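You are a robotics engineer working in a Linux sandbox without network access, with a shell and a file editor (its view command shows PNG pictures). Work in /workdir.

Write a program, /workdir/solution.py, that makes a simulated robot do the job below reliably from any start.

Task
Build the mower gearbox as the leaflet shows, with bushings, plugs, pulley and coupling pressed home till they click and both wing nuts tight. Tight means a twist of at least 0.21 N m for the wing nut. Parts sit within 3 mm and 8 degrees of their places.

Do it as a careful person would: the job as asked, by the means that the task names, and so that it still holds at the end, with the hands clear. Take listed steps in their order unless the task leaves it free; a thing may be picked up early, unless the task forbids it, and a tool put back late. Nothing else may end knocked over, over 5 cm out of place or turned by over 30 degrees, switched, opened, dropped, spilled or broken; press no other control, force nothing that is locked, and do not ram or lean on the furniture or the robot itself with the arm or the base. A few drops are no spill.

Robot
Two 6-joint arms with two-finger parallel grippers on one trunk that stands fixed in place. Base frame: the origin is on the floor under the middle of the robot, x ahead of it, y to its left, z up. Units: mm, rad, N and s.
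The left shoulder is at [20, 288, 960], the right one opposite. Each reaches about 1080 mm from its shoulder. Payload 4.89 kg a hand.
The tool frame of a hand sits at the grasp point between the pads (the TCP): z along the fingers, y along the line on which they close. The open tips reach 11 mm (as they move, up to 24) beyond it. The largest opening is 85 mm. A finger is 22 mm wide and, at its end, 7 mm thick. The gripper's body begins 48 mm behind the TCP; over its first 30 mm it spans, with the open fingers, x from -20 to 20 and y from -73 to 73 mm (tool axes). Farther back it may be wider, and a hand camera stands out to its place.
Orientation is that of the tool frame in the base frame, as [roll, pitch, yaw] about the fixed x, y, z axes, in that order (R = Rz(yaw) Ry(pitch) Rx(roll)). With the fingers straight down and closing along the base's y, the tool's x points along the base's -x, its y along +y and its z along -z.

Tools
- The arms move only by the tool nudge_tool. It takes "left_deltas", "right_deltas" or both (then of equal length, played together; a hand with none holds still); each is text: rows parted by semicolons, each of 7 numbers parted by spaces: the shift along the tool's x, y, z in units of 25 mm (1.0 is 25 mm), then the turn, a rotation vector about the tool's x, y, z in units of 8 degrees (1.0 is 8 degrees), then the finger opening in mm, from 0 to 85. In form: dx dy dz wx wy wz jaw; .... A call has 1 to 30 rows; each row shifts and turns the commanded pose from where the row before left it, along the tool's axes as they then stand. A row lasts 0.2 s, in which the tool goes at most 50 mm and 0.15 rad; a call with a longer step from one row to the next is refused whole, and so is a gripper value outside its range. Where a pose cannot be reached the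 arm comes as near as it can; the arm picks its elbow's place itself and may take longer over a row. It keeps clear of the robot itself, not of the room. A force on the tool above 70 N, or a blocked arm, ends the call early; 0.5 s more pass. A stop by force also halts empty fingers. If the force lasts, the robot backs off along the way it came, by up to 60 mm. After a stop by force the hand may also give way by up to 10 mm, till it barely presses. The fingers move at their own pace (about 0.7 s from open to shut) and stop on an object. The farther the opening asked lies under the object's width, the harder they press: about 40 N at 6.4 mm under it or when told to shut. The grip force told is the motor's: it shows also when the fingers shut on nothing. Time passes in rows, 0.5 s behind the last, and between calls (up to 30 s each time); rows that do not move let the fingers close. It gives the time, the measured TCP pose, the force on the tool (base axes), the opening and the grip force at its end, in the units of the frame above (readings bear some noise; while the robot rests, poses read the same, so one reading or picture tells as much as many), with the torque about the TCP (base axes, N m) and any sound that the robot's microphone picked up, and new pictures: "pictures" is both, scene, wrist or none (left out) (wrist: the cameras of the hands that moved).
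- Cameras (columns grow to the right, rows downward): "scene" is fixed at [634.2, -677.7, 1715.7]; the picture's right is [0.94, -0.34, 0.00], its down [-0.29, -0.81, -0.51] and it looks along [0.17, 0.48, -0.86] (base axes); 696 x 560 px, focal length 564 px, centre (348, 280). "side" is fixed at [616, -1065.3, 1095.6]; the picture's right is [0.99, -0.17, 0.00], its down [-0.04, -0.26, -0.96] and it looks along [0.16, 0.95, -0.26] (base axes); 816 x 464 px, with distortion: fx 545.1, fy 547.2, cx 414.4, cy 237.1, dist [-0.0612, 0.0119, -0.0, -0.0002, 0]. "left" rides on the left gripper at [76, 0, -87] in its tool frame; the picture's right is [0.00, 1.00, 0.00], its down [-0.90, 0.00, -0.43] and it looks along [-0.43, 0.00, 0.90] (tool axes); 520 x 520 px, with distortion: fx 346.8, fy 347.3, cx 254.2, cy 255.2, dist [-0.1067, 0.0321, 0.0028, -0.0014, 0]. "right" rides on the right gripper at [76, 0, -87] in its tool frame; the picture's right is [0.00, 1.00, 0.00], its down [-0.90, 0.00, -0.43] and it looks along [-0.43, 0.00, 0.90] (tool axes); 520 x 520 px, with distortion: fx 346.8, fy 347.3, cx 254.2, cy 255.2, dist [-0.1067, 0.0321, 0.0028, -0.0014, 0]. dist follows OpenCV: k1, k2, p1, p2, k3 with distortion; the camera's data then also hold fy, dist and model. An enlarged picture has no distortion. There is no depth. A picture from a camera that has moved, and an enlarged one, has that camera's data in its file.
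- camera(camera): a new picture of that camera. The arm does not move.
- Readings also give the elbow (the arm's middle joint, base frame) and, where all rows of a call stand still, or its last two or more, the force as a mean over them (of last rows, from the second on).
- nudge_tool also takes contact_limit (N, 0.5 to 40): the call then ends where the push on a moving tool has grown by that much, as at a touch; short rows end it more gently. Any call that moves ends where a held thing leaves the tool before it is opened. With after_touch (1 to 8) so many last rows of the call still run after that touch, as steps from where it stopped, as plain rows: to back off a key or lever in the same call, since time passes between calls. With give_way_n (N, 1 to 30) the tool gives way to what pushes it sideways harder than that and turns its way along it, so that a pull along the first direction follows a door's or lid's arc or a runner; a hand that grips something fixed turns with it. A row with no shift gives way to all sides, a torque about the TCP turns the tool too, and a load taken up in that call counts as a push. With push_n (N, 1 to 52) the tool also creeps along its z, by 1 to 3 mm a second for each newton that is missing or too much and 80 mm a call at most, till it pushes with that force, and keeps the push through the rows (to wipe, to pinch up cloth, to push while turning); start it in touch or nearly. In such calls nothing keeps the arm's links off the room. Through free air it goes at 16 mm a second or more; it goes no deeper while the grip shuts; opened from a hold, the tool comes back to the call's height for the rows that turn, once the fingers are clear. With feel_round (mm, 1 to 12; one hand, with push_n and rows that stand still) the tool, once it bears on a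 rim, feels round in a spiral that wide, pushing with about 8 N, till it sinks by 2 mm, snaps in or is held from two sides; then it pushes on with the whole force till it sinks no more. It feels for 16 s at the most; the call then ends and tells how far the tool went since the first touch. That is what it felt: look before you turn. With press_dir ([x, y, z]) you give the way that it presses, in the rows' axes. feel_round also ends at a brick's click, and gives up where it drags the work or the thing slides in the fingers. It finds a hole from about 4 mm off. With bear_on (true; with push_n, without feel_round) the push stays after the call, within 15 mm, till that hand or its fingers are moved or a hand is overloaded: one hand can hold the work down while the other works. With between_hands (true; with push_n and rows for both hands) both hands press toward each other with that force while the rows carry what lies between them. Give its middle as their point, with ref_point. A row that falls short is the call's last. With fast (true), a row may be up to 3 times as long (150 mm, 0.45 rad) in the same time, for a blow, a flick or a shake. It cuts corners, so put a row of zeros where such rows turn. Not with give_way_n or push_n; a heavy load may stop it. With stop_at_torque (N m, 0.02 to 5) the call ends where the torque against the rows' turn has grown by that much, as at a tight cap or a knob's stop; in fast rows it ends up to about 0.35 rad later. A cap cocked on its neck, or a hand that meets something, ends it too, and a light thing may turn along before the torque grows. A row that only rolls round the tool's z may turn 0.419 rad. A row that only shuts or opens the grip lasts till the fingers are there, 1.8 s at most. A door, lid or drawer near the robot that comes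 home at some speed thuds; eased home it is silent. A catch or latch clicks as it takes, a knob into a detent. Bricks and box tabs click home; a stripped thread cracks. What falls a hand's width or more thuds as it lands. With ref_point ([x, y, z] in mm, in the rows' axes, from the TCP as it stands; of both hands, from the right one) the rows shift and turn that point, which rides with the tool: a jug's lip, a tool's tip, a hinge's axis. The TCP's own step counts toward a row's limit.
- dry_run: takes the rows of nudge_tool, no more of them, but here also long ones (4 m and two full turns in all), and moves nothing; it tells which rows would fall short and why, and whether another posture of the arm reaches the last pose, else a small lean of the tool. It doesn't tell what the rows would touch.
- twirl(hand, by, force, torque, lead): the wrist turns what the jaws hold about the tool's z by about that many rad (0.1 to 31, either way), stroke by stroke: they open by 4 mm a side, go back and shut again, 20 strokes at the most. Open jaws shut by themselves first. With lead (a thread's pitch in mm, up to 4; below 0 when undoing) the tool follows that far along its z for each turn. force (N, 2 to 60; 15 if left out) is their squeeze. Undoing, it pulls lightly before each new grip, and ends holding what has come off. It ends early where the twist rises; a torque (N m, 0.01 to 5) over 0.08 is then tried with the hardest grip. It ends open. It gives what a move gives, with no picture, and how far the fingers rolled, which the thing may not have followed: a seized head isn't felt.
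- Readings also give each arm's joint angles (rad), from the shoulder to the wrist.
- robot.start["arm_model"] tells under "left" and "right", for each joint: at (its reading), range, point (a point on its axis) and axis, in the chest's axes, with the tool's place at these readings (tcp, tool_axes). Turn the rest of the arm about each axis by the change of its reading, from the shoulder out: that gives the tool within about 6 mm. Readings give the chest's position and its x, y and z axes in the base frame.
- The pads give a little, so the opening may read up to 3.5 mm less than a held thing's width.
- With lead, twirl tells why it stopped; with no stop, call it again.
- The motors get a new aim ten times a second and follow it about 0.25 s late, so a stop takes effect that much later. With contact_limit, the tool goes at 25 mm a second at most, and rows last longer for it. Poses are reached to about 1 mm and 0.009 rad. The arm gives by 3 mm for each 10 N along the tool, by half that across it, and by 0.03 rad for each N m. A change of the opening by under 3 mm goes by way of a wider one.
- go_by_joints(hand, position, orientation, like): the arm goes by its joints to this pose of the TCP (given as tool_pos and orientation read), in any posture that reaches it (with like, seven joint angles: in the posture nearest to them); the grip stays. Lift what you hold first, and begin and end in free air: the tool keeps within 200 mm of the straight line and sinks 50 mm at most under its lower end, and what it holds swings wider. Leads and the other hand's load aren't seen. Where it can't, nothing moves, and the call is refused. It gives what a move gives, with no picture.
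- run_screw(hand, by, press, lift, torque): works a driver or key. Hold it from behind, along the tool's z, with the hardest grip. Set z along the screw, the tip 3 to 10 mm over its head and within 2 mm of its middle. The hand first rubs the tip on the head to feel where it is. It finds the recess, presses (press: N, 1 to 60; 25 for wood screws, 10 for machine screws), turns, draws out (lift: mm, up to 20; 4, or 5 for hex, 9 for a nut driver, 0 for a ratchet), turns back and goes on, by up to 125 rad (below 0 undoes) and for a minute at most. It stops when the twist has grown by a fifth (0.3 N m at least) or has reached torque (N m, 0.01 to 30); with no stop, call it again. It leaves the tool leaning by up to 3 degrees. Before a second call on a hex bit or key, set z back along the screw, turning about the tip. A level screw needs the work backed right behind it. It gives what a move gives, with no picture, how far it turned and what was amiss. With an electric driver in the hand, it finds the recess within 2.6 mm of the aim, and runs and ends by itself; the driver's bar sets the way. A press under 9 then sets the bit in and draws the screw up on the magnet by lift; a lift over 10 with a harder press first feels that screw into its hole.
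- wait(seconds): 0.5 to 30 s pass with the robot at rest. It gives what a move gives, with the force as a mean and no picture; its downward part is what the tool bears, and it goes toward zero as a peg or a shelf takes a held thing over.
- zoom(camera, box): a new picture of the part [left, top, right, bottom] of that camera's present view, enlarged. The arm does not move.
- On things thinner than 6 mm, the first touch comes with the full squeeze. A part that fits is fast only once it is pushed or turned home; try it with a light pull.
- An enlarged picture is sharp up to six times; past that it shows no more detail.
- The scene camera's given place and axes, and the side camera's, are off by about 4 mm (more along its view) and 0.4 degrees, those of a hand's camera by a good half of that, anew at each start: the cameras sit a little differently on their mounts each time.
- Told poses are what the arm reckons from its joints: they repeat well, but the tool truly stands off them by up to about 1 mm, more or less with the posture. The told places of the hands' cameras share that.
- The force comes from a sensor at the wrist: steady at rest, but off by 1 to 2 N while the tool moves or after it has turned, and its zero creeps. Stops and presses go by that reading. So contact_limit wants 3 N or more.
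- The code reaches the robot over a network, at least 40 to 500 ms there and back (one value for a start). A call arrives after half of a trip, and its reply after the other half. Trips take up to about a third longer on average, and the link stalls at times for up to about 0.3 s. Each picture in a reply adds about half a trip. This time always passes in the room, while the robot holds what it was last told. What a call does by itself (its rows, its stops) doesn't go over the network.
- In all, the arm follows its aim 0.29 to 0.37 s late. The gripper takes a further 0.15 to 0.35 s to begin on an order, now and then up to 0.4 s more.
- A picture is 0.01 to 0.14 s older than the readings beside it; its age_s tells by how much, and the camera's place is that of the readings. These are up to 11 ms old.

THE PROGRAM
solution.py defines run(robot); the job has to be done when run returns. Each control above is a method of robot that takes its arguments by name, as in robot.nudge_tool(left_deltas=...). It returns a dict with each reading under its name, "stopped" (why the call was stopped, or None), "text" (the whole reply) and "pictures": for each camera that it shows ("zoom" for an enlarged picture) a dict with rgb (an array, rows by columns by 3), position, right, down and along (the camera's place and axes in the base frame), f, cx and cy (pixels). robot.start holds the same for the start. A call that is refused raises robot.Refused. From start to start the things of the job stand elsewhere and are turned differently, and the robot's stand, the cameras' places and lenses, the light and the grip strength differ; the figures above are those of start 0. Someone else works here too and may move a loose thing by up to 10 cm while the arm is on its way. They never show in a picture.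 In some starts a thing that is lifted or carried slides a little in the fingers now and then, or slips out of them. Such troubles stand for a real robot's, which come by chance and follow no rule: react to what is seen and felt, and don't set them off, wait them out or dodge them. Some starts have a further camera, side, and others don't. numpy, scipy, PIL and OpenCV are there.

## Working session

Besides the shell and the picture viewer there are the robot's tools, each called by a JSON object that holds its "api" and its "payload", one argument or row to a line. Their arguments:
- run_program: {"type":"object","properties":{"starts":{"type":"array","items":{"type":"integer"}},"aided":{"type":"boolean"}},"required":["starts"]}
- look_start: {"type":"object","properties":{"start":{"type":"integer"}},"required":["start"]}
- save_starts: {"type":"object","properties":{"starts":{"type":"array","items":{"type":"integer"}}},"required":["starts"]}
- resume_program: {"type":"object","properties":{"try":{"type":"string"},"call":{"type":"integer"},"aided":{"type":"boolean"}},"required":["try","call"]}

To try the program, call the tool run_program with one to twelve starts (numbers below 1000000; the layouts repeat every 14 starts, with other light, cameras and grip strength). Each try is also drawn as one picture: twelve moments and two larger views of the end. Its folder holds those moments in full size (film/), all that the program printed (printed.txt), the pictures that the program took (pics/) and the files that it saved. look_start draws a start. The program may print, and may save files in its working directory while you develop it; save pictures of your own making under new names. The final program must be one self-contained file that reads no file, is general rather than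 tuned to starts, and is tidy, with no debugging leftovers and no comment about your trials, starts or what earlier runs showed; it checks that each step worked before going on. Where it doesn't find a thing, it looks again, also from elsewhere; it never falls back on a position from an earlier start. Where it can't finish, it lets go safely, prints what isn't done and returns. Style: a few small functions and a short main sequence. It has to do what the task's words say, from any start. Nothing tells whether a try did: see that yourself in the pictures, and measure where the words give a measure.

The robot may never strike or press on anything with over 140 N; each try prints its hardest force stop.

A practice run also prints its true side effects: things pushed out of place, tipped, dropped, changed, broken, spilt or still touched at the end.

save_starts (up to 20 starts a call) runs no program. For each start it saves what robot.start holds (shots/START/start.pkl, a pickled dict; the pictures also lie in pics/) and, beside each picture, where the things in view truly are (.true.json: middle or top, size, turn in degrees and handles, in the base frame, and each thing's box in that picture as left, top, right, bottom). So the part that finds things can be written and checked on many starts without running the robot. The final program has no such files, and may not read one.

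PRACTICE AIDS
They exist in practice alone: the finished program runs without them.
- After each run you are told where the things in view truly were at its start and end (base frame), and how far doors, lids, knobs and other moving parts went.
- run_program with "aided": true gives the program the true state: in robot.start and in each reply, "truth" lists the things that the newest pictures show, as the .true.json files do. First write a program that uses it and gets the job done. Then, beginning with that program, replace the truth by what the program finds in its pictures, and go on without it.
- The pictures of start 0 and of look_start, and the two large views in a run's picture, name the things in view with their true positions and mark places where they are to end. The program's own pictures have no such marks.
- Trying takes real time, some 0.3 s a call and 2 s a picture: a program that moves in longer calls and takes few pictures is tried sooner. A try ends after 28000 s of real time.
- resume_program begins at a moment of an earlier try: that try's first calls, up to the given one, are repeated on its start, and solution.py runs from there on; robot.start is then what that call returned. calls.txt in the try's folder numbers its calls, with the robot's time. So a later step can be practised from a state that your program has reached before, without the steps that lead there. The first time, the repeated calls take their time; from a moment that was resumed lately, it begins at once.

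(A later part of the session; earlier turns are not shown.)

```bash
cd /workdir/dev; cat src/20_vision.py
```

```text
# ---------------------------------------------------------------- pictures

class View:
    """A pinhole picture with its camera's pose, its edges and its colours."""

    def __init__(self, picture, pose, white=None):
        self.rgb, self.f = picture["rgb"], picture["f"]
        self.lens = np.array([[self.f, 0, picture["cx"]], [0, self.f, picture["cy"]], [0, 0, 1]])
        self.place(pose)
        self.soft = cv2.GaussianBlur(np.sqrt(self.rgb.astype(np.float32) / 255), (0, 0), 0.8)
        self.free = np.zeros(self.rgb.shape[:2], np.float32)
        self.free[3:-3, 3:-3] = 1
        self.white = self.table_colour() if white is None else white
        self.maps = {}

    def place(self, pose):
        self.pose, self.eye, self.matrix = pose, pose[:3, 3], self.lens @ inv(pose)[:3]

    def table_colour(self):
        pixels = self.rgb[::4, ::4].reshape(-1, 3).astype(np.float32)
        light = pixels.min(1)
        return np.median(pixels[light >= np.percentile(light, 50)], axis=0)

    def project(self, points, moves=None):
        """The points' pixels; with moves, a row of pixels for each point."""
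        seen = (points @ self.matrix[:, :3].T + self.matrix[:, 3]).T
        if moves is not None:
            seen = np.float32(seen)[:, :, None] + np.float32(self.matrix[:, :3] @ moves.T)[:, None]
        depth = np.maximum(seen[2], 1)
        return np.stack([seen[0] / depth, seen[1] / depth], -1)

    def grain(self, point):
        """The mm that a pixel spans at this point."""
        return (point - self.eye) @ self.pose[:3, 2] / self.f

    def normals(self, points, tangents):
        way = unit(self.project(points + 0.05 * tangents) - self.project(points))
        return np.c_[way[:, 1], -way[:, 0]]

    def blot(self, points):
        """Marks the picture as of no use where these points' hull shows."""
        cv2.fillConvexPoly(self.free, cv2.convexHull(np.clip(self.project(points), -9e3, 9e3).astype(np.int32)), 0)

    def read(self, image, pixels):
        pixels = np.asarray(pixels, np.float32)
        flat = pixels.reshape(len(pixels), -1, 2)
        return cv2.remap(image, flat, None, cv2.INTER_LINEAR).reshape(pixels.shape[:-1] + image.shape[2:])

    def edge_map(self, blur):
        """The edges' directions as doubled angles, so that clutter and flats both average to nothing."""
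        if blur not in self.maps:
            soft = cv2.GaussianBlur(self.soft, (0, 0), blur / 2)
            gx, gy = cv2.Sobel(soft, -1, 1, 0, scale=0.125), cv2.Sobel(soft, -1, 0, 1, scale=0.125)
            xx, xy, yy = (cv2.GaussianBlur((a * b).sum(2), (0, 0), blur / 2) for a, b in ((gx, gx), (gx, gy), (gy, gy)))
            total = xx + yy
            total = 0.75 * total + 0.25 * cv2.dilate(total, np.ones((2 * blur + 3,) * 2)) + (FAINT / np.sqrt(blur)) ** 2
            self.maps[blur] = np.dstack([xx - yy, 2 * xy]) * (self.free / total)[..., None]
        return self.maps[blur]

    def paint_map(self, paint):
        """From 0 to 1, how much each pixel looks like this paint."""
        if "hsv" not in self.maps:
            self.maps["hsv"] = cv2.cvtColor(self.soft ** 2 * np.float32(255 / self.white), cv2.COLOR_RGB2HSV)
        if paint not in self.maps:
            hue, strength, light = cv2.split(self.maps["hsv"])
            hues, strengths, lights = PAINTS[paint]
            match = np.interp(strength, strengths, (0, 1, 1, 0)) * np.interp(light, lights, (0, 1, 1, 0))
            if hues:
                match *= np.interp((hue - hues[0]) % 360 + hues[0], hues, (0, 1, 1, 0))
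            self.maps[paint] = match.astype(np.float32) * self.free
        return self.maps[paint]

    def paint_share(self, points, paints, moves=np.zeros((1, 3))):
        """For each move, the share of the points that show their paint."""
        pixels = self.project(points, moves)
        return sum(self.read(self.paint_map(p), pixels[paints == p]).sum(0) for p in set(paints)) / len(points)

    def outline(self, thing, others=(), most=2000):
        """The points and directions, in its own frame, of the thing's edges that face the camera."""
        shape, eye = thing.shape, carried(inv(thing.pose), self.eye)
        points, tangents = (np.vstack(pair) for pair in zip((shape.edges, shape.tangents), shape.contours(eye)))
        keep = np.flatnonzero(np.abs((tangents * unit(eye - points)).sum(1)) < 0.95)
        keep = keep[spread(len(keep), most)]
        points, tangents = points[keep], tangents[keep]
        keep = ~shape.hides(points, eye)
        for other in others:
            keep[keep] = ~other.hides(carried(thing.pose, points[keep]), self.eye)
        return points[keep], tangents[keep]

    def patches(self, thing, others=(), most=200):
        """A few visible points of the thing's skin, and their paints."""
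        some = np.flatnonzero(thing.shape.paints != "paper")
        some = some[spread(len(some), most)]
        points, paints = carried(thing.pose, thing.shape.skin[some]), thing.shape.paints[some]
        keep = np.ones(len(points), bool)
        for other in (thing, *others):
            keep[keep] = ~other.hides(points[keep], self.eye)
        return points[keep], paints[keep]

    def painted(self, thing, others=()):
        """The share of what shows of the thing that has its paint."""
        points, paints = self.patches(thing, others)
        if not len(points):
            return 0.0
        return self.paint_share(points, paints)[0] / max(self.read(self.free, self.project(points)).mean(), 0.1)


FAINT = 0.012
ANY = (-1, 0, 9, 10)
PAINTS = {  # where hue, strength and lightness (against the table) begin, are full, and end
    "red": ((-30, -15, 10, 18), (0.25, 0.5, 9, 10), ANY),
    "copper": ((5, 15, 35, 48), (0.15, 0.4, 9, 10), ANY),
    "wood": ((10, 20, 36, 45), (0.15, 0.3, 9, 10), ANY),
    "brass": ((28, 38, 60, 75), (0.1, 0.3, 9, 10), ANY),
    "yellow": ((30, 40, 58, 70), (0.3, 0.55, 9, 10), ANY),
    "green": ((90, 120, 170, 190), (0.1, 0.3, 9, 10), ANY),
    "blue": ((185, 200, 230, 250), (0.2, 0.45, 9, 10), ANY),
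    "black": (None, ANY, (-1, 0, 0.45, 0.7)),
    "slate": (None, (-1, 0, 0.35, 0.5), (-1, 0, 0.65, 0.85)),
    "grey": (None, (-1, 0, 0.2, 0.35), (0.15, 0.3, 9, 10)),
    "steel": (None, (-1, 0, 0.5, 0.8), (0.05, 0.2, 9, 10)),
    "cream": (None, (-1, 0, 0.25, 0.4), (0.25, 0.5, 9, 10)),
}


def spread(count, most):
    """The indices of at most so many out of count, drawn evenly."""
    return np.unique((np.arange(most) * 0.618034 % 1 * count).astype(int)) if count > most else np.arange(count)


def rarity(normals):
    """Weights for edge points such that a few that run their own way count as much as many that run alike."""
    bins = np.round(np.arctan2(normals[:, 1], normals[:, 0]) * 4 / np.pi).astype(int) % 4
    weights = 1 / (np.bincount(bins)[bins] + 0.08 * len(bins))
    return weights / weights.sum()


def scan(view, thing, moves, step, others=()):
    """Scores the thing at each of these moves, which lie a step apart. A few points weed out most of them."""
    points, tangents = view.outline(thing, others, 220)
    patches, paints = view.patches(thing, others, 60)
    if len(points) < 12 or not len(patches):
        return np.zeros(len(moves))
    points = carried(thing.pose, points)
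    normals = view.normals(points, tangents @ thing.pose[:3, :3].T)
    (nx, ny), shares = normals.T, np.cumsum(rarity(normals))
    ways = np.float32(np.c_[nx * nx - ny * ny, 2 * nx * ny])
    edges = view.edge_map(int(np.clip(np.round(0.8 * step / view.grain(thing.middle)), 1, 6)))

    def rate(moves, few):
        some, spots = np.searchsorted(shares, (np.arange(2 * few) + 0.5) / (2 * few)), spread(len(patches), few)
        pixels = view.project(points[some], moves)
        shown = np.maximum(view.read(view.free, pixels[::3]).mean(0), 0.7)
        edge = (view.read(edges, pixels) @ ways[some, :, None]).mean(0)[:, 0]
        return blend(edge / shown, view.paint_share(patches[spots], paints[spots], moves) / shown)

    score = np.zeros(len(moves))
    likely = np.argsort(-rate(moves, 10))[:len(moves) // 30 + 200] if len(moves) > 500 else slice(None)
    score[likely] = rate(moves[likely], 80)
    return score


def blend(edge, paint):
    return edge * (0.35 + 0.65 * np.minimum(paint / 0.8, 1))


def grid(reach, step, axes=np.eye(3)[:2]):
    """Moves along two axes, as rows and columns."""
    a, b = (np.arange(-n, n + 1) * step for n in np.ceil(np.broadcast_to(reach, 2) / step))
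    return a[:, None, None] * axes[0] + b[:, None] * axes[1]


def peaks(score, apart, least):
    """The grid places of the score's local maxima, best first."""
    tops = np.argwhere((score >= cv2.dilate(score, np.ones((2 * apart + 1,) * 2))) & (score > least))
    return sorted(map(tuple, tops), key=lambda top: -score[top])


def edge_pulls(view, pose, outline, reach):
    """For the outline's points: where they are, how far off (mm) the nearest edge lies in the picture,
    along which way, and how much that edge counts."""
    points = carried(pose, outline[0])
    pixels = view.project(points)
    normals = view.normals(points, outline[1] @ pose[:3, :3].T)
    grain = view.grain(points)
    span = max(reach / np.median(grain), 1.5)
    offsets = np.linspace(-1, 1, 25) * (span + 1)
    line = pixels[:, None] + offsets[:, None] * normals[:, None]
    ways = np.stack([normals, normals[:, ::-1] * (1, -1)])[:, :, None]
    across, beside = (((view.read(view.soft, line + 0.7 * way) - view.read(view.soft, line - 0.7 * way)) ** 2).sum(2)
                      for way in ways)
    slope = np.sqrt(across)
    before, top, after = slope[:, :-2], slope[:, 1:-1], slope[:, 2:]
    at = offsets[1:-1] + (before - after) / np.minimum(before - 2 * top + after, -1e-9) / 2 * (offsets[1] - offsets[0])
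    clear = (np.maximum(across - 2 * beside, 0) / (across + beside + (1.4 * FAINT) ** 2))[:, 1:-1]
    weight = (top >= before) & (top > after) & (view.read(view.free, line)[:, 1:-1] > 0.99)
    weight = weight * clear * np.exp(-2 * np.minimum(np.abs(at) / span, 3) ** 2)
    best = (np.arange(len(points)), (weight * top ** 0.3).argmax(1))
    pull = normals @ view.matrix[:2, :3] - (normals * pixels).sum(1)[:, None] * view.matrix[2, :3]
    return points, np.where(weight[best] > 0, at[best], 0) * grain, pull / view.f, weight[best]


def twist_rows(points, pulls, about):
    """How the pulled distances change with a move (mm) and a spin (degrees) about a point."""
    return np.c_[pulls, np.radians(np.cross(points - about, pulls))]


STANDING = np.diag([5, 5, 0.15, 0.02, 0.02, 10])


def fit(view, thing, slack=STANDING, reach=2.0, others=()):
    """Lays the thing's edges on the picture's. The columns of slack are the moves and spins
    about its middle that it may well be off by. Returns the thing so placed, with its score."""
    outline = view.outline(thing, others, 1200)
    if len(outline[0]) < 12:
        return Thing(thing.kind, thing.pose, 0.0)
    about, pose, amounts = thing.middle, thing.pose, np.zeros(slack.shape[1])
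    noise = 0.35 + view.grain(about)
    for span in np.geomspace(reach, min(reach, 0.3 + 1.2 * view.grain(about)), 7):
        points, off, pulls, weight = edge_pulls(view, pose, outline, span)
        rows = twist_rows(points, pulls, about) @ slack
        weighted = rows.T * weight / noise ** 2
        amounts += np.linalg.solve(weighted @ rows + np.eye(len(amounts)), weighted @ off - amounts)
        pose = thing.moved(*np.split(slack @ amounts, 2)).pose
    found = Thing(thing.kind, pose)
    rows = twist_rows(points, pulls, found.middle)
    found.firmness = rows.T * weight / noise ** 2 @ rows
    shares = rarity(view.normals(points, outline[1] @ pose[:3, :3].T))
    shown = max(view.read(view.free, view.project(points)) @ shares, 0.25 if thing.shape.size > 50 else 0.5)
    found.score = blend(weight @ shares / shown, view.painted(found, others)).item()
    return found


LOOSE = np.diag([5, 5, 5, 0.5, 0.5, 2])


def floor(places, things):
    """How high over the table the things rise at each of these places."""
    points = np.vstack([thing.points() for thing in things])
    near = cKDTree(points[:, :2]).query(places[..., :2], 24, distance_upper_bound=5)[1]
    return np.r_[points[:, 2] - TABLE, 0][near].max(-1)


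def candidates(view, thing, reach, step, swing, others=(), least=0.0, upon=()):
    """The best matches for the thing shifted within reach and turned within swing, best first.
    Where it comes over one of the things in upon, it is taken to lie on that."""
    count = max(1, round(np.radians(swing) * thing.span / step))
    turns = [thing.moved(spin=UP * yaw) for yaw in (np.arange(count) - (count - 1) / 2) * 2 * swing / count]
    moves = grid(reach, step)
    if upon:
        moves[..., 2] = floor(thing.middle + moves, upon)
    scores = np.stack([scan(view, t, moves.reshape(-1, 3), step, others).reshape(moves.shape[:2]) for t in turns])
    best, which = scores.max(0), scores.argmax(0)
    return [turns[which[top]].moved(moves[top], score=best[top]) for top in peaks(best, 3, least)]


def locate(view, thing, reach, swing=0, slack=STANDING, others=()):
    """Finds the thing again within so many mm and degrees of where it is thought to be."""
    step = max(view.grain(thing.middle), reach / 15, thing.span / 45, 0.5)
    best = candidates(view, thing, reach, step, swing, others, -1)[0]
    return fit(view, best, slack, 1 + step, others)


def detect(view, thing, reach, step, most, known=(), upon=()):
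    """Things of this kind and stance, turned any way, within reach of this one's place.
    What would lie behind or within a known thing is passed over."""
    guesses = candidates(view, thing, reach, step, thing.period / 2, least=0.1, upon=upon)
    in_sight = (guess for guess in guesses[:6 * most] if not any(guess.behind(other, view.eye) for other in known))
    swing = thing.period / 2 if thing.period <= 90 else np.degrees(1.5 * step / thing.span)
    return [locate(view, guess, 1.5 * step, swing, others=guess.neighbours(known)) for guess in itertools.islice(in_sight, most)]


def adjust_mount(shots, things):
    """From views of things at rest, each with the index of its thing, works out how the camera truly sits.
    Returns that correction, and the things as they stand in this arm's reckoning."""
    mount = np.eye(4)
    play = np.diag(np.square([0.2, 0.2, 0.2, 0.1, 0.1, 0.1]))
    prior = np.diag(1 / np.square([2.5, 2.5, 2.5, 0.25, 0.25, 0.25] + [9, 9, 0.6, 0.04, 0.04, 9] * len(things)))
    told, total = [view.pose for view, _ in shots], np.zeros(len(prior))
    for reach in (9, 2, 1):
        left, right = prior.copy(), -prior @ total
        for (view, k), pose in zip(shots, told):
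            view.place(pose @ mount)
            thing = things[k]
            seen = locate(view, thing, reach, 0, LOOSE) if reach > 2 else fit(view, thing, LOOSE, reach)
            if seen.score < 0.25:
                continue
            axes, rows = view.pose[:3, :3], np.zeros((6, len(prior)))
            rows[:3, :3] = rows[3:, 3:6] = -axes
            rows[:3, 3:6] = np.radians(np.cross(thing.middle - view.eye, axes.T)).T
            rows[:, 6 + 6 * k:12 + 6 * k] = np.eye(6)
            weighted = rows.T @ seen.firmness @ inv(np.eye(6) + play @ seen.firmness)
            left += weighted @ rows
            right += weighted @ np.r_[seen.middle - thing.middle, turn_between(thing.pose, seen.pose)]
        change = np.linalg.solve(left, right)
        total += change
        mount = shift(*total[:3]) @ turn(*total[3:6])
        things = [t.moved(c[:3], c[3:]) for t, c in zip(things, change[6:].reshape(-1, 6))]
    return mount, things
```

```bash
cd /workdir/dev; cat src/30_arm.py src/40_bench.py
```

```text
# ---------------------------------------------------------------- the arms

TOLD_MOUNT = np.array([[0, -0.9029, -0.4298, 76], [1, 0, 0, 0], [0, -0.4298, 0.9029, -87], [0, 0, 0, 1]])
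PAD = 11.0


def down(yaw, lean=0.0):
    """The fingers down, closing across the yaw's heading and swung toward it by the lean."""
    return turn(z=yaw) @ turn(y=-lean) @ np.diag([-1.0, 1, -1, 1])


def slant(vector, yaw):
    """The angle from straight up to the vector, toward the yaw's heading."""
    return np.degrees(np.arctan2(vector @ turn(z=yaw)[:3, 0], vector[2]))


def yaw_and_lean(pose):
    yaw = heading(pose[:3, 1]) - 90
    return np.array([yaw, -slant(-pose[:3, 2], yaw)])


def tip_depth(opening):
    """How far the fingertips reach beyond the TCP."""
    return np.interp(opening, (25, 40, 55, 70, 85), (24, 22.5, 20, 16.3, 10.9))


def hand_boxes(inner, outer, margin):
    """The low and high corners, in the tool's frame, of what the hand fills while its opening
    goes from inner to outer. The margin counts once at the fingertips and more farther back."""
    tip, near, far = tip_depth(inner), inner / 2, outer / 2
    finger = [(-PAD, near, tip - 7, PAD, far + 7, tip, 1), (-PAD, near, tip - 36, PAD, far + 13, tip - 7, 1),
              (-14, near + 4, tip - 50, 14, far + 26, tip - 34, 1.5), (-20, near + 4, -52, 20, far + 41, tip - 50, 2)]
    body = [(-20, -75, -80, 20, 75, -46, 2), (-38, -45, -300, 38, 45, -75, 3),
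            (-57, -17, -118, -33, 17, -78, 3), (30, -20, -125, 100, 20, -76, 3)]
    parts = np.array(finger + [(x0, -y1, z0, x1, -y0, z1, k) for x0, y0, z0, x1, y1, z1, k in finger] + body)
    grown = margin * parts[:, 6:]
    return np.stack([parts[:, :3] - grown * (1, 0, 0) - grown * (0, 1, 0) * (parts[:, 1:2] < 0),
                     parts[:, 3:6] + grown * (1, 0, 0) + grown * (0, 1, 0) * (parts[:, 4:5] > 0)], 1)


def corners(boxes):
    return np.stack([boxes[..., pick, range(3)] for pick in itertools.product((0, 1), repeat=3)], -2)


def headroom(pose, boxes, tops, table=TABLE):
    """How far boxes at this pose could sink before they meet the table or one of the points."""
    outline = carried(pose, corners(boxes).reshape(-1, 3))
    low, high = outline.min(0), outline.max(0)
    near = carried(inv(pose), tops[((tops[:, :2] > low[:2]) & (tops[:, :2] < high[:2])).all(1)])
    crossings = (boxes[:, :, None] - near) / (pose[2, :3] + 1e-9)
    enter, leave = crossings.min(1).max(2), crossings.max(1).min(2)
    return enter[enter < leave].min(initial=low[2] - table)


def camera_pose(picture):
    pose = shift(*picture["position"])
    pose[:3, :3] = np.array([picture["right"], picture["down"], picture["along"]]).T
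    return pose


class Arm:
    """One arm with its gripper and its camera. Every move sets out from the measured pose."""

    def __init__(self, robot, side, sounds):
        self.robot, self.side, self.sounds = robot, side, sounds
        self.sign = 1 if side == "right" else -1
        self.shoulder = np.array([60.0, -420 * self.sign, 960])
        self.home = shift(450, -450 * self.sign, 1050) @ down(0)
        self.lens = robot.start["pictures"][side]
        self.mount, self.offset, self.white = np.eye(4), np.zeros(3), None
        self.gaps = [(camera_pose(self.lens) @ inv(TOLD_MOUNT))[:3, 3] - robot.start[f"{side}_tool_pos"]]
        self.jaw, self.held = 85.0, None
        self.note(robot.start)

    def note(self, reply):
        self.reading = np.array(reply[f"{self.side}_tool_pos"])
        self.pose = shift(*(self.reading + np.median(self.gaps[-9:], axis=0) + self.offset))
        self.pose[:3, :3] = Rotation.from_euler("xyz", reply[f"{self.side}_orientation"]).as_matrix()
        self.width, self.torque = reply[f"{self.side}_grip_width"], np.array(reply[f"{self.side}_torque"])
        self.force = np.array(reply[f"{self.side}_contact_force"])
        self.listen(reply)

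    def listen(self, reply):
        for line in reply["text"].splitlines():
            if line.startswith("heard"):
                self.sounds.update(re.findall(r"\w+", line))

    @property
    def load(self):
        """The held part as it lies in the base frame."""
        return Thing(self.held.kind, self.pose @ self.held.pose)

    def hold(self, part):
        self.held = Thing(part.kind, inv(self.pose) @ part.pose)

    def posture(self, pose):
        """For this pose: the mm of reach to spare, the arm's heading and the roll of its wrist."""
        wrist = pose[:3, 3] - 242 * pose[:3, 2] - self.shoulder
        way = heading(wrist) - self.sign * np.degrees(np.arcsin(133.3 / max(norm(wrist[:2]), 134)))
        across = turn(z=way)[:3, 1]
        link = unit(np.cross(across, pose[:3, 2]))
        roll = np.degrees(np.arctan2(pose[:3, 1] @ link, pose[:3, 0] @ link))
        return 817 - norm(wrist + 99.9 * link - self.sign * 133.3 * across), way, roll

    def reaches(self, pose, rise=0.0):
        """Whether the arm gets to the pose, and from there straight up by the rise."""
        spare, _, roll = self.posture(pose)
        return abs(roll) < 168 and min(spare, self.posture(shift(z=rise) @ pose)[0]) > 7

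    def bearing(self, pose):
        """The pose's place, yaw and lean, with the yaw counted the way round that the wrist goes."""
        (yaw, lean), (_, way, roll) = yaw_and_lean(pose), self.posture(pose)
        return np.r_[pose[:3, 3], way + roll + wrapped(yaw - way - roll), lean]

    def send(self, rows, **options):
        """Runs the rows. Returns whether they ran to their end."""
        for k in range(0, len(rows), 30):
            text = "; ".join(" ".join(f"{value:.5f}" for value in row) for row in rows[k:k + 30])
            reply = self.robot.nudge_tool(**{f"{self.side}_deltas": text}, **options)
            self.note(reply)
            log(self, reply)  # dev
            if self.held and self.width < 3:
                part, self.held = self.load, None
                raise Lost(part)
            if reply["stopped"]:
                return False
        return True

    def rows(self, poses, stride):
        """The rows that lead from each pose to the next; a pose given twice makes a pause."""
        rows = []
        for start, end in zip(poses, poses[1:]):
            move, spin = end[:3, 3] - start[:3, 3], start[:3, :3].T @ turn_between(start, end)
            count = int(max(norm(move) / stride, norm(spin) / 8)) + 1
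            for k in range(count):
                axes = (start @ turn(*spin * k / count))[:3, :3]
                rows.append([*axes.T @ move / count / 25, *spin / count / 8, self.jaw])
        return rows

    def go(self, pose, stride=25.0, **options):
        """Goes straight to the pose and settles there."""
        return self.send(self.rows([self.pose, pose, pose], stride), **options)

    def carry(self, pose):
        """Brings the held part straight to this pose."""
        return self.go(pose @ inv(self.held.pose), 8.0)

    def roll(self, angle, stride, **options):
        """Turns the fingers clockwise, as seen from above."""
        count = int(abs(angle) / stride) + 1
        return self.send([[0, 0, 0, 0, 0, angle / count / 8, self.jaw]] * count, **options)

    def rise(self, by):
        return self.go(shift(z=by) @ self.pose, 12.0)

    def sink(self, by, limit, stride=4.0):
        """Goes down, but no farther than to a touch of this force."""
        return self.go(shift(z=-by) @ self.pose, stride, contact_limit=limit)

    def grip(self, jaw):
        self.jaw = jaw
        self.send([[0] * 6 + [jaw]])

    def let_go(self):
        self.held = None
        self.grip(min(self.width + 8, 85))

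    def way_to(self, goal):
        """Closely spaced poses from here to the goal, drawn in where they would be out of reach."""
        marks = np.linspace(self.bearing(self.pose), self.bearing(goal), 13)
        for mark in marks[1:-1]:
            while self.posture(shift(*mark[:3] + 40 * UP) @ down(*mark[3:]))[0] < 7 and mark[0] > 300:
                mark[:2] -= 5 * unit(mark[:2] - self.shoulder[:2])
        steps = np.diff(marks, axis=0)
        run = np.r_[0, np.cumsum(np.maximum(norm(steps[:, :2], axis=1) / 24, norm(steps[:, 3:], axis=1) / 7.5) + 1e-6)]
        at = np.linspace(0, run[-1], int(run[-1]) + 2)
        return [shift(*mark[:3]) @ down(*mark[3:]) for mark in np.array([np.interp(at, run, c) for c in marks.T]).T]

    def travel(self, goal, tops, jaw=None):
        """Goes up, over everything on the way, and down to the goal. The jaw is set once it is up."""
        widths = (self.width, self.width if jaw is None else jaw)
        boxes = hand_boxes(min(widths), max(widths), 5)
        if self.held:
            load = self.held.points()
            boxes = np.vstack([boxes, [[load.min(0) - (8, 8, 0), load.max(0) + (8, 8, 0)]]])
        way = self.way_to(goal)
        heights = maximum_filter1d([pose[2, 3] + max(0, 15 - headroom(pose, boxes, tops)) for pose in way], 3)
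        heights = [max(heights - 20 * np.abs(np.arange(len(way)) - k)) for k in range(len(way))]
        way = [shift(z=z - pose[2, 3]) @ pose for pose, z in zip(way, heights)]
        rows = self.rows([self.pose, way[0], way[0]], 15.0)
        self.jaw = self.jaw if jaw is None else jaw
        arrived = self.send(rows + self.rows(way + way[-1:], 33.0) + self.rows([way[-1], goal, goal], 20.0))
        if not arrived or norm((self.pose - goal)[:3, 3]) > 8:
            raise Mishap(f"the {self.side} arm was stopped on its way")

    def box_round(self, points):
        """The square of the camera's picture that holds these points."""
        lens, seen = self.lens, carried(inv(self.pose @ TOLD_MOUNT @ self.mount), points)
        rays = np.clip(seen[:, :2] / np.maximum(seen[:, 2:], 1), -0.8, 0.8)
        pixels = rays * (1 + lens["dist"][0] * (rays ** 2).sum(1, keepdims=True)) * lens["f"] + (lens["cx"], lens["cy"])
        size = min(lens["rgb"].shape[:2])
        half = np.clip(np.ptp(pixels, axis=0).max() / 2, size / 12 + 1, size / 2 - 20)
        middle = np.clip((pixels.min(0) + pixels.max(0)) / 2, half, size - half)
        return [int(value) for value in np.r_[middle - half, middle + half]]

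    def look(self, points):
        """A picture of these points, with the fingers blotted out."""
        reply = self.robot.zoom(camera=self.side, box=self.box_round(points))
        self.listen(reply)
        picture = reply["pictures"]["zoom"]
        told = camera_pose(picture)
        self.gaps.append((told @ inv(TOLD_MOUNT))[:3, 3] - self.reading)
        told = shift(*self.offset) @ told
        self.pose = told @ inv(TOLD_MOUNT)
        view = View(picture, told @ self.mount, self.white)
        self.white = view.white
        fingers = hand_boxes(self.width, self.width, 0.5)[:8]
        fingers[:, 0, 0] = 0
        for finger in corners(fingers):
            view.blot(carried(self.pose, finger))
        keep_view(self, view, reply)  # dev
        return view

# ---------------------------------------------------------------- the bench

COUNTS = {"bushing": 4, "pinion": 1, "pin": 2, "gear": 2, "spacer": 2, "output": 1, "gasket": 1, "cover": 1,
          "nut": 2, "plug": 2, "pulley": 1, "coupling": 1}
BIG_THINGS = {  # where to look first, the pose to try there, and how far the thing may be turned from it
    "base": ((870, -200), turn(z=-90), 25), "rack": ((930, -330), turn(z=-90), 45),
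    "leaflet": ((1050, -50), np.eye(4), 25), "gasket": ((900, 200), shift(z=14), 90), "cover": ((800, 220), np.eye(4), 90),
}
SMALL_THINGS = [Thing(kind, np.eye(4)) for kind in COUNTS if kind not in ("pin", *BIG_THINGS)]
CELLS = [np.array([x, y, TABLE]) for row, y in enumerate((-570, -360, -150, 60, 270))
         for x in (690, 860, 1030)[::1 - 2 * (row % 2)]]
SEEN = 0.38


class Bench:
    """The arms and all that is known to be on the table."""

    def __init__(self, robot):
        self.sounds = Counter()
        self.arms = [Arm(robot, side, self.sounds) for side in ("right", "left")]
        self.busy = self.arms[0]
        self.fixtures = {}   # by kind: what stays where it is
        self.built = {}      # by step: the parts on their seats
        self.loose = []      # the parts still to be taken
        self.ghosts = []     # what a closer look or a grip has shown not to be there
        self.last_seen = {}  # by kind: where a missing part was

    @property
    def fixed(self):
        return [*self.fixtures.values(), *self.built.values()]

    @property
    def things(self):
        return self.fixed + self.loose

    def missing(self, kind):
        return sum(thing.kind == kind for thing in self.things) < COUNTS[kind]

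    def forget(self, thing):
        self.loose.remove(thing)
        self.ghosts.append(thing)
        self.last_seen.setdefault(thing.kind, thing.middle)

    def tops(self, but=None):
        """The highest point over each bit of the table that something covers."""
        points = np.vstack([[0, 0, 0]] + [thing.points() for thing in self.things if thing is not but])
        points = points[np.argsort(-points[:, 2])]
        return points[np.unique(np.round(points[:, :2] / 2) @ (1, 4096), return_index=True)[1]]

    def travel(self, arm, goal, jaw=None):
        """Takes the arm to the goal, once the other one is out of the way."""
        if arm is not self.busy:
            self.busy.travel(self.busy.home, self.tops())
            self.busy = arm
        arm.travel(goal, self.tops(), jaw)

    def hover(self, arm, pose, jaw, least):
        """Takes the hand over this pose, clear of all that it will pass between."""
        clear = headroom(pose, hand_boxes(0, jaw, 5), self.tops())
        self.travel(arm, shift(z=max(least, 16 - clear)) @ pose, jaw)


def square(centre, reach):
    return centre + grid(reach, reach).reshape(-1, 3)


def on_table(point):
    return np.r_[point[:2], TABLE]


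def viewpoint(bench, point, distance, yaw, lean, arms):
    """An arm and a pose, near this yaw and lean, from which its camera has the point in the middle."""
    arms = arms or sorted(bench.arms, key=lambda arm: norm(point - arm.shoulder) - 60 * (arm is bench.busy))
    tops, boxes = bench.tops(), hand_boxes(85, 85, 5)
    changes = itertools.product((0, -25, 25, -50, 50), range(0, 41, 8), range(len(arms)), (0, 30, 60))
    for more_yaw, more_lean, k, farther in sorted(changes, key=lambda change: np.abs(change) @ (1, 1, 20, 0.2)):
        axes = down(yaw + more_yaw, lean + more_lean)
        pose = shift(*point - (axes @ TOLD_MOUNT @ shift(z=distance + farther))[:3, 3]) @ axes
        if arms[k].reaches(pose) and headroom(pose, boxes, tops) > 12:
            return arms[k], pose
    return None, None


def look_at(bench, point, distance, reach, yaw=0.0, lean=0.0, arms=None):
    """A view of the square round the point, or None where no camera gets there."""
    arm, pose = viewpoint(bench, point, distance, yaw, lean, arms)
    if arm is None:
        return None
    with contextlib.suppress(Mishap):
        bench.travel(arm, pose, 85)
        return arm.look(point + square(0, reach) @ (arm.pose @ TOLD_MOUNT)[:3, :3].T)


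def find_big(bench, kind):
    """Finds one of the large things in a wide view, from elsewhere if that leaves doubt."""
    place, stance, swing = BIG_THINGS[kind]
    place = on_table(bench.last_seen.get(kind, place))
    stances = [stance, np.eye(4)] if kind == "gasket" and kind in bench.last_seen else [stance]
    best = Thing(kind, stance, 0.0)
    for move, yaw in (((0, 0, 0), 0), ((-120, -80, 0), 20), ((0, 150, 0), -25), ((0, -150, 0), 25), ((80, 0, 0), -25)):
        view = look_at(bench, place + move, 520, 300, yaw, 8)
        guesses = [guess for stance in stances if view
                   for guess in candidates(view, Thing(kind, shift(*place + move) @ stance), 220, 6, swing, least=0.15)[:3]]
        best = max([best] + [locate(view, locate(view, guess, 9, 3), 4) for guess in guesses], key=lambda thing: thing.score)
        say("big", best)  # dev
        if best.score > 0.45:
            break
    if best.score < 0.3:
        raise Trouble(f"the {kind} was not found")
    return best


def calibrate(bench, arm, things):
    """Looks at the things from all sides to learn how the arm's camera sits; the base comes first.
    Returns the things as measured, with the base standing where it was known to."""
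    outlooks = [(205, yaw, 0) for yaw in (-135, -45, 45, 135)] + [(260, 0, 28), (420, 0, 0)]
    shots = []
    for k, thing in reversed(list(enumerate(things))):
        for distance, yaw, lean in outlooks if k == len(things) - 1 else outlooks[1:3]:
            view = look_at(bench, on_table(thing.middle) + 35 * UP, distance, 80, yaw, lean, [arm])
            shots += [(view, k)] if view else []
    arm.mount, measured = adjust_mount(shots, things)
    offset = (things[0].pose - measured[0].pose)[:3, 3] * (UP if len(things) == 1 else 1)
    arm.offset += offset
    arm.pose = shift(*offset) @ arm.pose
    say("mount", arm.side, arm.mount[:3, 3], turn_between(np.eye(4), arm.mount), offset, len(shots))  # dev
    return [thing.moved(offset) for thing in measured]


def same_spot(a, b):
    return norm((a.middle - b.middle)[:2]) < 0.8 * max(a.span, b.span, 10)


def take_stock(bench, found):
    """Adds the best of what was found to the loose things, but none twice and none too many."""
    for thing in sorted(found, key=lambda thing: -thing.score - 0.2 * (thing.kind == "gear")):
        alike = [other for other in bench.ghosts + bench.fixed
                 if other.kind == thing.kind and abs(other.pose[:3, 2] @ thing.pose[:3, 2]) > 0.85]
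        taken = thing.neighbours(bench.loose + alike, 0)
        if thing.score > SEEN and bench.missing(thing.kind) and not any(same_spot(thing, other) for other in taken):
            bench.loose.append(thing)
            say("stock", thing) if bench.built or bench.ghosts or bench.last_seen else None  # dev


def sweep(bench, cells, wanted, yaw, known, upon=()):
    """Looks over the cells for the wanted things, each given in a stance at the origin."""
    found = []
    for cell in cells:
        view = look_at(bench, cell, 420, 143, yaw)
        for thing in wanted if view else ():
            found += detect(view, Thing(thing.kind, shift(*cell) @ thing.pose), 135, 2.2, COUNTS[thing.kind] + 1, known, upon)
    return found


def search(bench, kind):
    """Looks for a missing part in every stance: round where it was last seen, then all over,
    and at last for everything anew, from another side."""
    say("search", kind, bench.last_seen.get(kind))  # dev
    if kind in BIG_THINGS:
        bench.loose.append(find_big(bench, kind))
        return
    wanted = [Thing(kind, stance) for stance in SHAPES[kind].stances + [shift(z=-12)] * (kind == "pin")]
    near = on_table(bench.last_seen.get(kind, CELLS[4]))
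    cells = sorted(CELLS, key=lambda cell: norm(cell - near))
    for cell, yaw in [(near, yaw) for yaw in (0, 70, -70)] + [(cell, -20) for cell in cells]:
        take_stock(bench, sweep(bench, [cell], wanted, yaw, bench.things, bench.fixed))
        if not bench.missing(kind):
            return
    found = sweep(bench, CELLS, SMALL_THINGS + wanted, 60, bench.fixed)
    bench.loose, bench.ghosts = [thing for thing in bench.loose if thing.kind in ("pin", *BIG_THINGS)], []
    take_stock(bench, found)


def survey(bench):
    """Finds everything on the table and sets both cameras true."""
    (right, left), fixtures = bench.arms, bench.fixtures
    left.travel(left.home, bench.tops())
    for kind in ("base", "rack", "leaflet"):
        fixtures[kind] = find_big(bench, kind)
    bench.loose = [Thing("pin", fixtures["rack"].pose @ hole @ shift(z=6)) for hole in RACK_HOLES[2:]]
    fixtures["base"] = calibrate(bench, right, [fixtures["base"]])[0]
    found = sweep(bench, CELLS[:9], SMALL_THINGS, 0, bench.things)
    bench.loose += [find_big(bench, "gasket"), find_big(bench, "cover")]
    fixtures["stand"] = Thing("stand", shift(z=-14) @ bench.loose[-2].pose)
    bench.loose[-1] = calibrate(bench, left, [fixtures["base"], bench.loose[-1]])[1]
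    take_stock(bench, found + sweep(bench, CELLS[9:], SMALL_THINGS, 0, bench.things))
    for kind in filter(bench.missing, COUNTS):
        search(bench, kind)
```

```bash
cd /workdir/dev; cat src/50_plan.py src/90_dev.py
```

```text
# ---------------------------------------------------------------- planning

# band: the stretch of the part's axis that the pads may cover. mouth: where, over the table, its foot meets
# what guides it. low, high: how far over its seat it is let go at best and at worst. press: the force that
# clicks it home. gap: how far the fingertips part to press on it without touching a pin in its middle.
Handling = namedtuple("Handling", "band mouth low high press gap", defaults=(0, 0))
HANDLING = {
    "bushing": Handling((11, 21), 34, 9, 14, press=10, gap=13),
    "pinion": Handling((60, 83), 37, -1, 6),
    "pin": Handling((48, 66), 37, -1, 6),
    "gear": Handling((11.5, 21), 82, 0, 5, gap=14),
    "spacer": Handling((2, 11), 82, 1, 20, gap=13),
    "output": Handling((62, 83), 37, -1, 6),
    "gasket": Handling((-3, 1.5), 91, 1, 18),
    "cover": Handling((36, 48), 91, -1, 2.5),
    "nut": Handling((2, 14), 91, 4.5, 10),
    "plug": Handling((7.5, 14.6), 89.5, 1.5, 4, press=12),
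    "pulley": Handling((20, 27), 99, 3, 13, press=9),
    "coupling": Handling((13, 22), 99, 8, 17, press=24),
}
GASKET_GRIPS = [(turn(z=half) @ at, cost) for half in (0, 180) for at, cost in
                [(shift(x, 36.35), 0) for x in (-36, 36)]
                + [(shift(1.5 * PITCH) @ turn(z=-a) @ shift(y=36.35), 25) for a in (30, 60, 90, 120, 150)]]
LEANS = np.arange(-65, 66, 5)
Target = namedtuple("Target", "point tilt facings low high")
Plan = namedtuple("Plan", "part target arm grip width spare goal drop")


def is_lying(thing):
    return 10 < tilt(thing.pose) < 170


def pinch_points(thing, askew):
    """Where the fingertips' edge may cross the thing, with the hand's yaw there and what that costs.
    Askew, a lying thing may be taken by its ends, or so that it swings round as the fingers shut."""
    low, high = HANDLING[thing.kind].band
    if thing.kind == "gasket":
        places = [(thing.pose @ at @ shift(z=max(low, TABLE + 0.2 - thing.pose[2, 3])), cost) for at, cost in GASKET_GRIPS]
        return [(at[:3, 3], heading(at[:3, 0]) + half, cost) for at, cost in places for half in (0, 180)]
    if is_lying(thing):
        shares = (0.8,) if thing.kind == "nut" else (0, 0.3, 0.6)
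        grips = [(carried(thing.pose, UP * (low + share * (high - low))), 0, 40 * share) for share in shares]
        grips += [(thing.middle, off, cost) for off, cost in ((0, 0), (90, 30), (20, 30), (-20, 30), (40, 60), (-40, 60)) if askew]
        return [(point, heading(thing.pose[:3, 2]) + off + half, cost) for point, off, cost in grips for half in (0, 180)]
    point = thing.middle + UP * (low - thing.shape.height / 2)
    if thing.shape.symmetry == 180:
        return [(point, heading(thing.pose[:3, 0]) + yaw, yaw % 180 / 2) for yaw in (0, 90, 180, 270)]
    return [(point, yaw, 0) for yaw in range(0, 360, 15)]


def pinch(thing, point, yaw, lean):
    """The pose of the fingertips' middle for this grip. Leaning, they take the thing near their lower corner."""
    sine = abs(np.sin(np.radians(lean)))
    if is_lying(thing):
        aside = max(0, PAD - (point[2] - thing.points()[:, 2].min() - 1.5) / max(sine, 0.01))
    else:
        aside = min(7, 14 * sine)
        point = point + UP * (PAD - aside) * sine
    return shift(*point) @ down(yaw, lean) @ shift(-np.sign(lean) * min(aside, PAD - 2))


def girth(thing, tips):
    """From where to where, along the closing line, the thing lies between pads with these tips."""
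    x, y, z = carried(inv(tips), thing.points()).T
    between = y[(np.abs(x) < PAD) & (z < 0) & (z > -37) & (np.abs(y) < (8 if thing.kind == "gasket" else 45))]
    return (between.min(), between.max()) if len(between) else (0, 0)


def either_way(thing):
    """The thing, and turned end for end if that makes no difference to it."""
    flipped = Thing(thing.kind, thing.pose @ shift(z=thing.shape.height) @ turn(x=180))
    return [thing, flipped] if thing.shape.two_way and tilt(thing.pose) > 10 else [thing]


def lean_cost(lean):
    return abs(lean) * (0.5 if lean > 0 else 0.75) + lean ** 2 / 100


def grip_options(bench, thing, target):
    """The arms, grips and margins with which the thing could be brought to the target's tilt, cheapest first."""
    options, as_it_is = [], target.tilt is None
    for part in either_way(thing):
        for (point, yaw, cost), lean in itertools.product(pinch_points(part, as_it_is), LEANS):
            swings = [0] if as_it_is else {wrapped(slant(part.pose[:3, 2], yaw) - side) for side in (-target.tilt, target.tilt)}
            for swing, arm, margin in itertools.product(swings, bench.arms, (4.0, 1.5)):
                effort = abs(wrapped(yaw - yaw_and_lean(arm.pose)[0])) / 30 + 6 * (arm is not bench.busy) + 14 * (margin < 3)
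                if abs(lean + swing) <= LEANS[-1]:
                    options.append((cost + effort + lean_cost(lean) + lean_cost(lean + swing),
                                    arm, margin, part, point, yaw, lean, lean + swing))
    return [option[1:] for option in sorted(options, key=lambda option: option[0])]


def end_poses(part, grip, end_lean, target):
    """The hand's poses in which the part so gripped is at the target, the least turned first."""
    held = Thing(part.kind, down(0, end_lean) @ inv(grip) @ part.pose)
    foot = np.r_[held.middle[:2], held.points()[:, 2].min()]
    facing = heading(held.pose[:3, 2 if is_lying(held) else 0])
    yaws = np.arange(0, 360, 15) if target.facings is None else np.array(target.facings) - facing
    return [shift(*target.point) @ turn(z=yaw) @ shift(*-foot) @ down(0, end_lean)
            for yaw in sorted(yaws, key=lambda yaw: abs(wrapped(yaw - yaw_and_lean(grip)[0])) + abs(wrapped(yaw)) / 2)]


def hand_room(pose, width, spare, margin, tops):
    """The headroom of a hand that opens by the spare from this width; its tips need no margin to the table."""
    return headroom(pose, hand_boxes(width, width + 2 * spare, margin), tops, TABLE - margin * abs(pose[2, 0]))


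def plan_move(bench, thing, target):
    """The best way to take the thing to the target, or None."""
    tops, drops = bench.tops(thing), {}
    rise = min(max(target.point[2] + 90 - TABLE, 90), 840 - target.point[2] + 25)

    def drop_at(arm, pose, width, margin):
        key = (arm.side, margin, round(width), *np.round(pose[:3].ravel(), 1))
        if key not in drops:
            drops[key] = max(target.low, 0.8 - hand_room(pose, width, 4, margin, tops)) if arm.reaches(pose, rise) else np.inf
        return drops[key]

    for arm, margin, part, point, yaw, lean, end_lean in grip_options(bench, thing, target):
        tips = pinch(part, point, yaw, lean)
        if not arm.reaches(tips @ shift(z=-24), 60):
            continue
        low, high = girth(part, tips)
        width, spare = high - low, margin + 2.5
        grip = tips @ shift(y=(low + high) / 2, z=-tip_depth(width))
        if not 4 < width < 70 or hand_room(grip, width, spare, margin, tops) < 0.1:
            continue
        for goal in end_poses(part, grip, end_lean, target):
            drop = drop_at(arm, goal, width, margin)
            if drop <= max(target.low, target.high - 1.5):
                return Plan(part, target, arm, grip, width, spare, goal, drop)
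    return None


def free_spots(bench, thing):
    """Places on the table before the base with room for the thing and the hand, the handiest first."""
    base, tops = bench.fixtures["base"].middle, bench.tops(thing)
    spots = (np.r_[base[:2], TABLE] + (-65, -50, 0) + grid((80, 340), 20)).reshape(-1, 3)
    room = cKDTree(tops[:, :2]).query(spots[:, :2])[0] - thing.shape.size
    cost = norm((spots - base)[:, :2] + (130, 0), axis=1) + 0.5 * norm(spots - thing.middle, axis=1) - 6 * np.minimum(room, 50)
    chosen = []
    for spot in spots[room > 8][np.argsort(cost[room > 8])]:
        if all(norm(spot - other) > 70 for other in chosen):
            chosen.append(spot)
    return chosen[:4]


def way_stations(bench, thing):
    """Where to set the thing down if it cannot go to its seat at once: upright, else on its side, else as it is."""
    on_side = [tilt(pose) for pose in thing.shape.stances if 45 < tilt(pose) < tilt(thing.pose) - 20][:1]
    drop = 0.5 if thing.shape.height > 30 else 5.5
    return [Target(spot, slope, None if slope == 0 else (180, 150, 210), -1, drop)
            for slope in [0, *on_side, None] for spot in free_spots(bench, thing)]


def plan_for(bench, thing, seat):
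    """The plan that takes the thing to its seat, or else to a way station."""
    plan = plan_move(bench, thing, seat)
    for target in () if plan else way_stations(bench, thing):
        plan = plan or plan_move(bench, thing, target)
    if plan is None:
        raise Trouble(f"no hand can take the {thing.kind}")
    say("plan", thing, plan.arm.side, yaw_and_lean(plan.grip), yaw_and_lean(plan.goal), (plan.width, plan.spare, plan.drop), "seat" if plan.target is seat else plan.target.point)  # dev
    return plan


# ---------------------------------------------------------------- dev
import pickle, time
DEV = dict(n=0, clock=0, truth=[], bench=None, k=0)
np.set_printoptions(precision=2, suppress=True, linewidth=200)


def log(arm, reply):
    DEV["clock"] = reply["clock"]
    if reply["stopped"] and "changed by as much" not in reply["stopped"] and "torque grew" not in reply["stopped"]:
        print("   stop:", reply["stopped"][:150], arm.pose[:3, 3], "w", arm.width)
    for line in reply["text"].splitlines():
        if line.startswith("heard"): print("   ", line)


def keep_view(arm, view, reply):
    DEV["n"] += 1; view.n = DEV["n"]; DEV["truth"] = reply.get("truth") or []
    rec = dict(T=view.pose, tool=arm.pose, side=arm.side, width=arm.width, white=view.white, f=view.f, lens=view.lens, truth=DEV["truth"],
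               png=cv2.imencode(".png", view.rgb)[1], held=arm.held and (arm.held.kind, arm.held.pose),
               fixed=[(t.kind, t.pose) for t in DEV["bench"].fixed], loose=[(t.kind, t.pose) for t in DEV["bench"].loose])
    pickle.dump(rec, open("v%03d.pkl" % view.n, "wb"))


def brief(x):
    if isinstance(x, Thing): return "%s(%.1f %.1f %.1f y%.0f t%.0f s%.2f)" % (x.kind, *x.pose[:3, 3], heading(x.pose[:3, 0]), tilt(x.pose), x.score)
    if isinstance(x, float): return "%.1f" % x
    if isinstance(x, np.ndarray): return "[" + " ".join("%.1f" % v for v in x.ravel()) + "]"
    if isinstance(x, tuple): return "(" + " ".join(map(brief, x)) + ")"
    return str(x)


def say(*words, show=None):
    print("%4.0f" % DEV["clock"], *map(brief, words), "v%d" % show[0].n if show else "")
    if show:
        with open("shown.pkl", "ab") as f: pickle.dump((words[0], show[0].n, show[1].kind, show[1].pose, show[1].score), f)


def dev_start(bench):
    DEV["bench"] = bench


def dev_survey(bench):
    say("survey", *[t for t in bench.things], "cpu %.0f" % time.process_time())



def dev_after(bench, step):
    if step.kind == "nut" and step.across > 0:
        global turn_nut
        def probe(arm):
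            zero = arm.torque[2]; out = []
            for _ in range(14):
                arm.roll(3, 5); out.append("%.2f" % (arm.torque[2] - zero))
                if arm.torque[2] - zero > 0.5: break
            say("first nut again", *out); return 0, True
        keep, turn_nut = turn_nut, probe
        try: tighten(bench, step._replace(across=-STUD))
        except Mishap as e: say("probe failed", e)
        turn_nut = keep


def dev_end(bench):
    import resource; say("END", dict(bench.sounds), "cpu %.0f" % time.process_time(), "rss", resource.getrusage(0).ru_maxrss // 1024)
```

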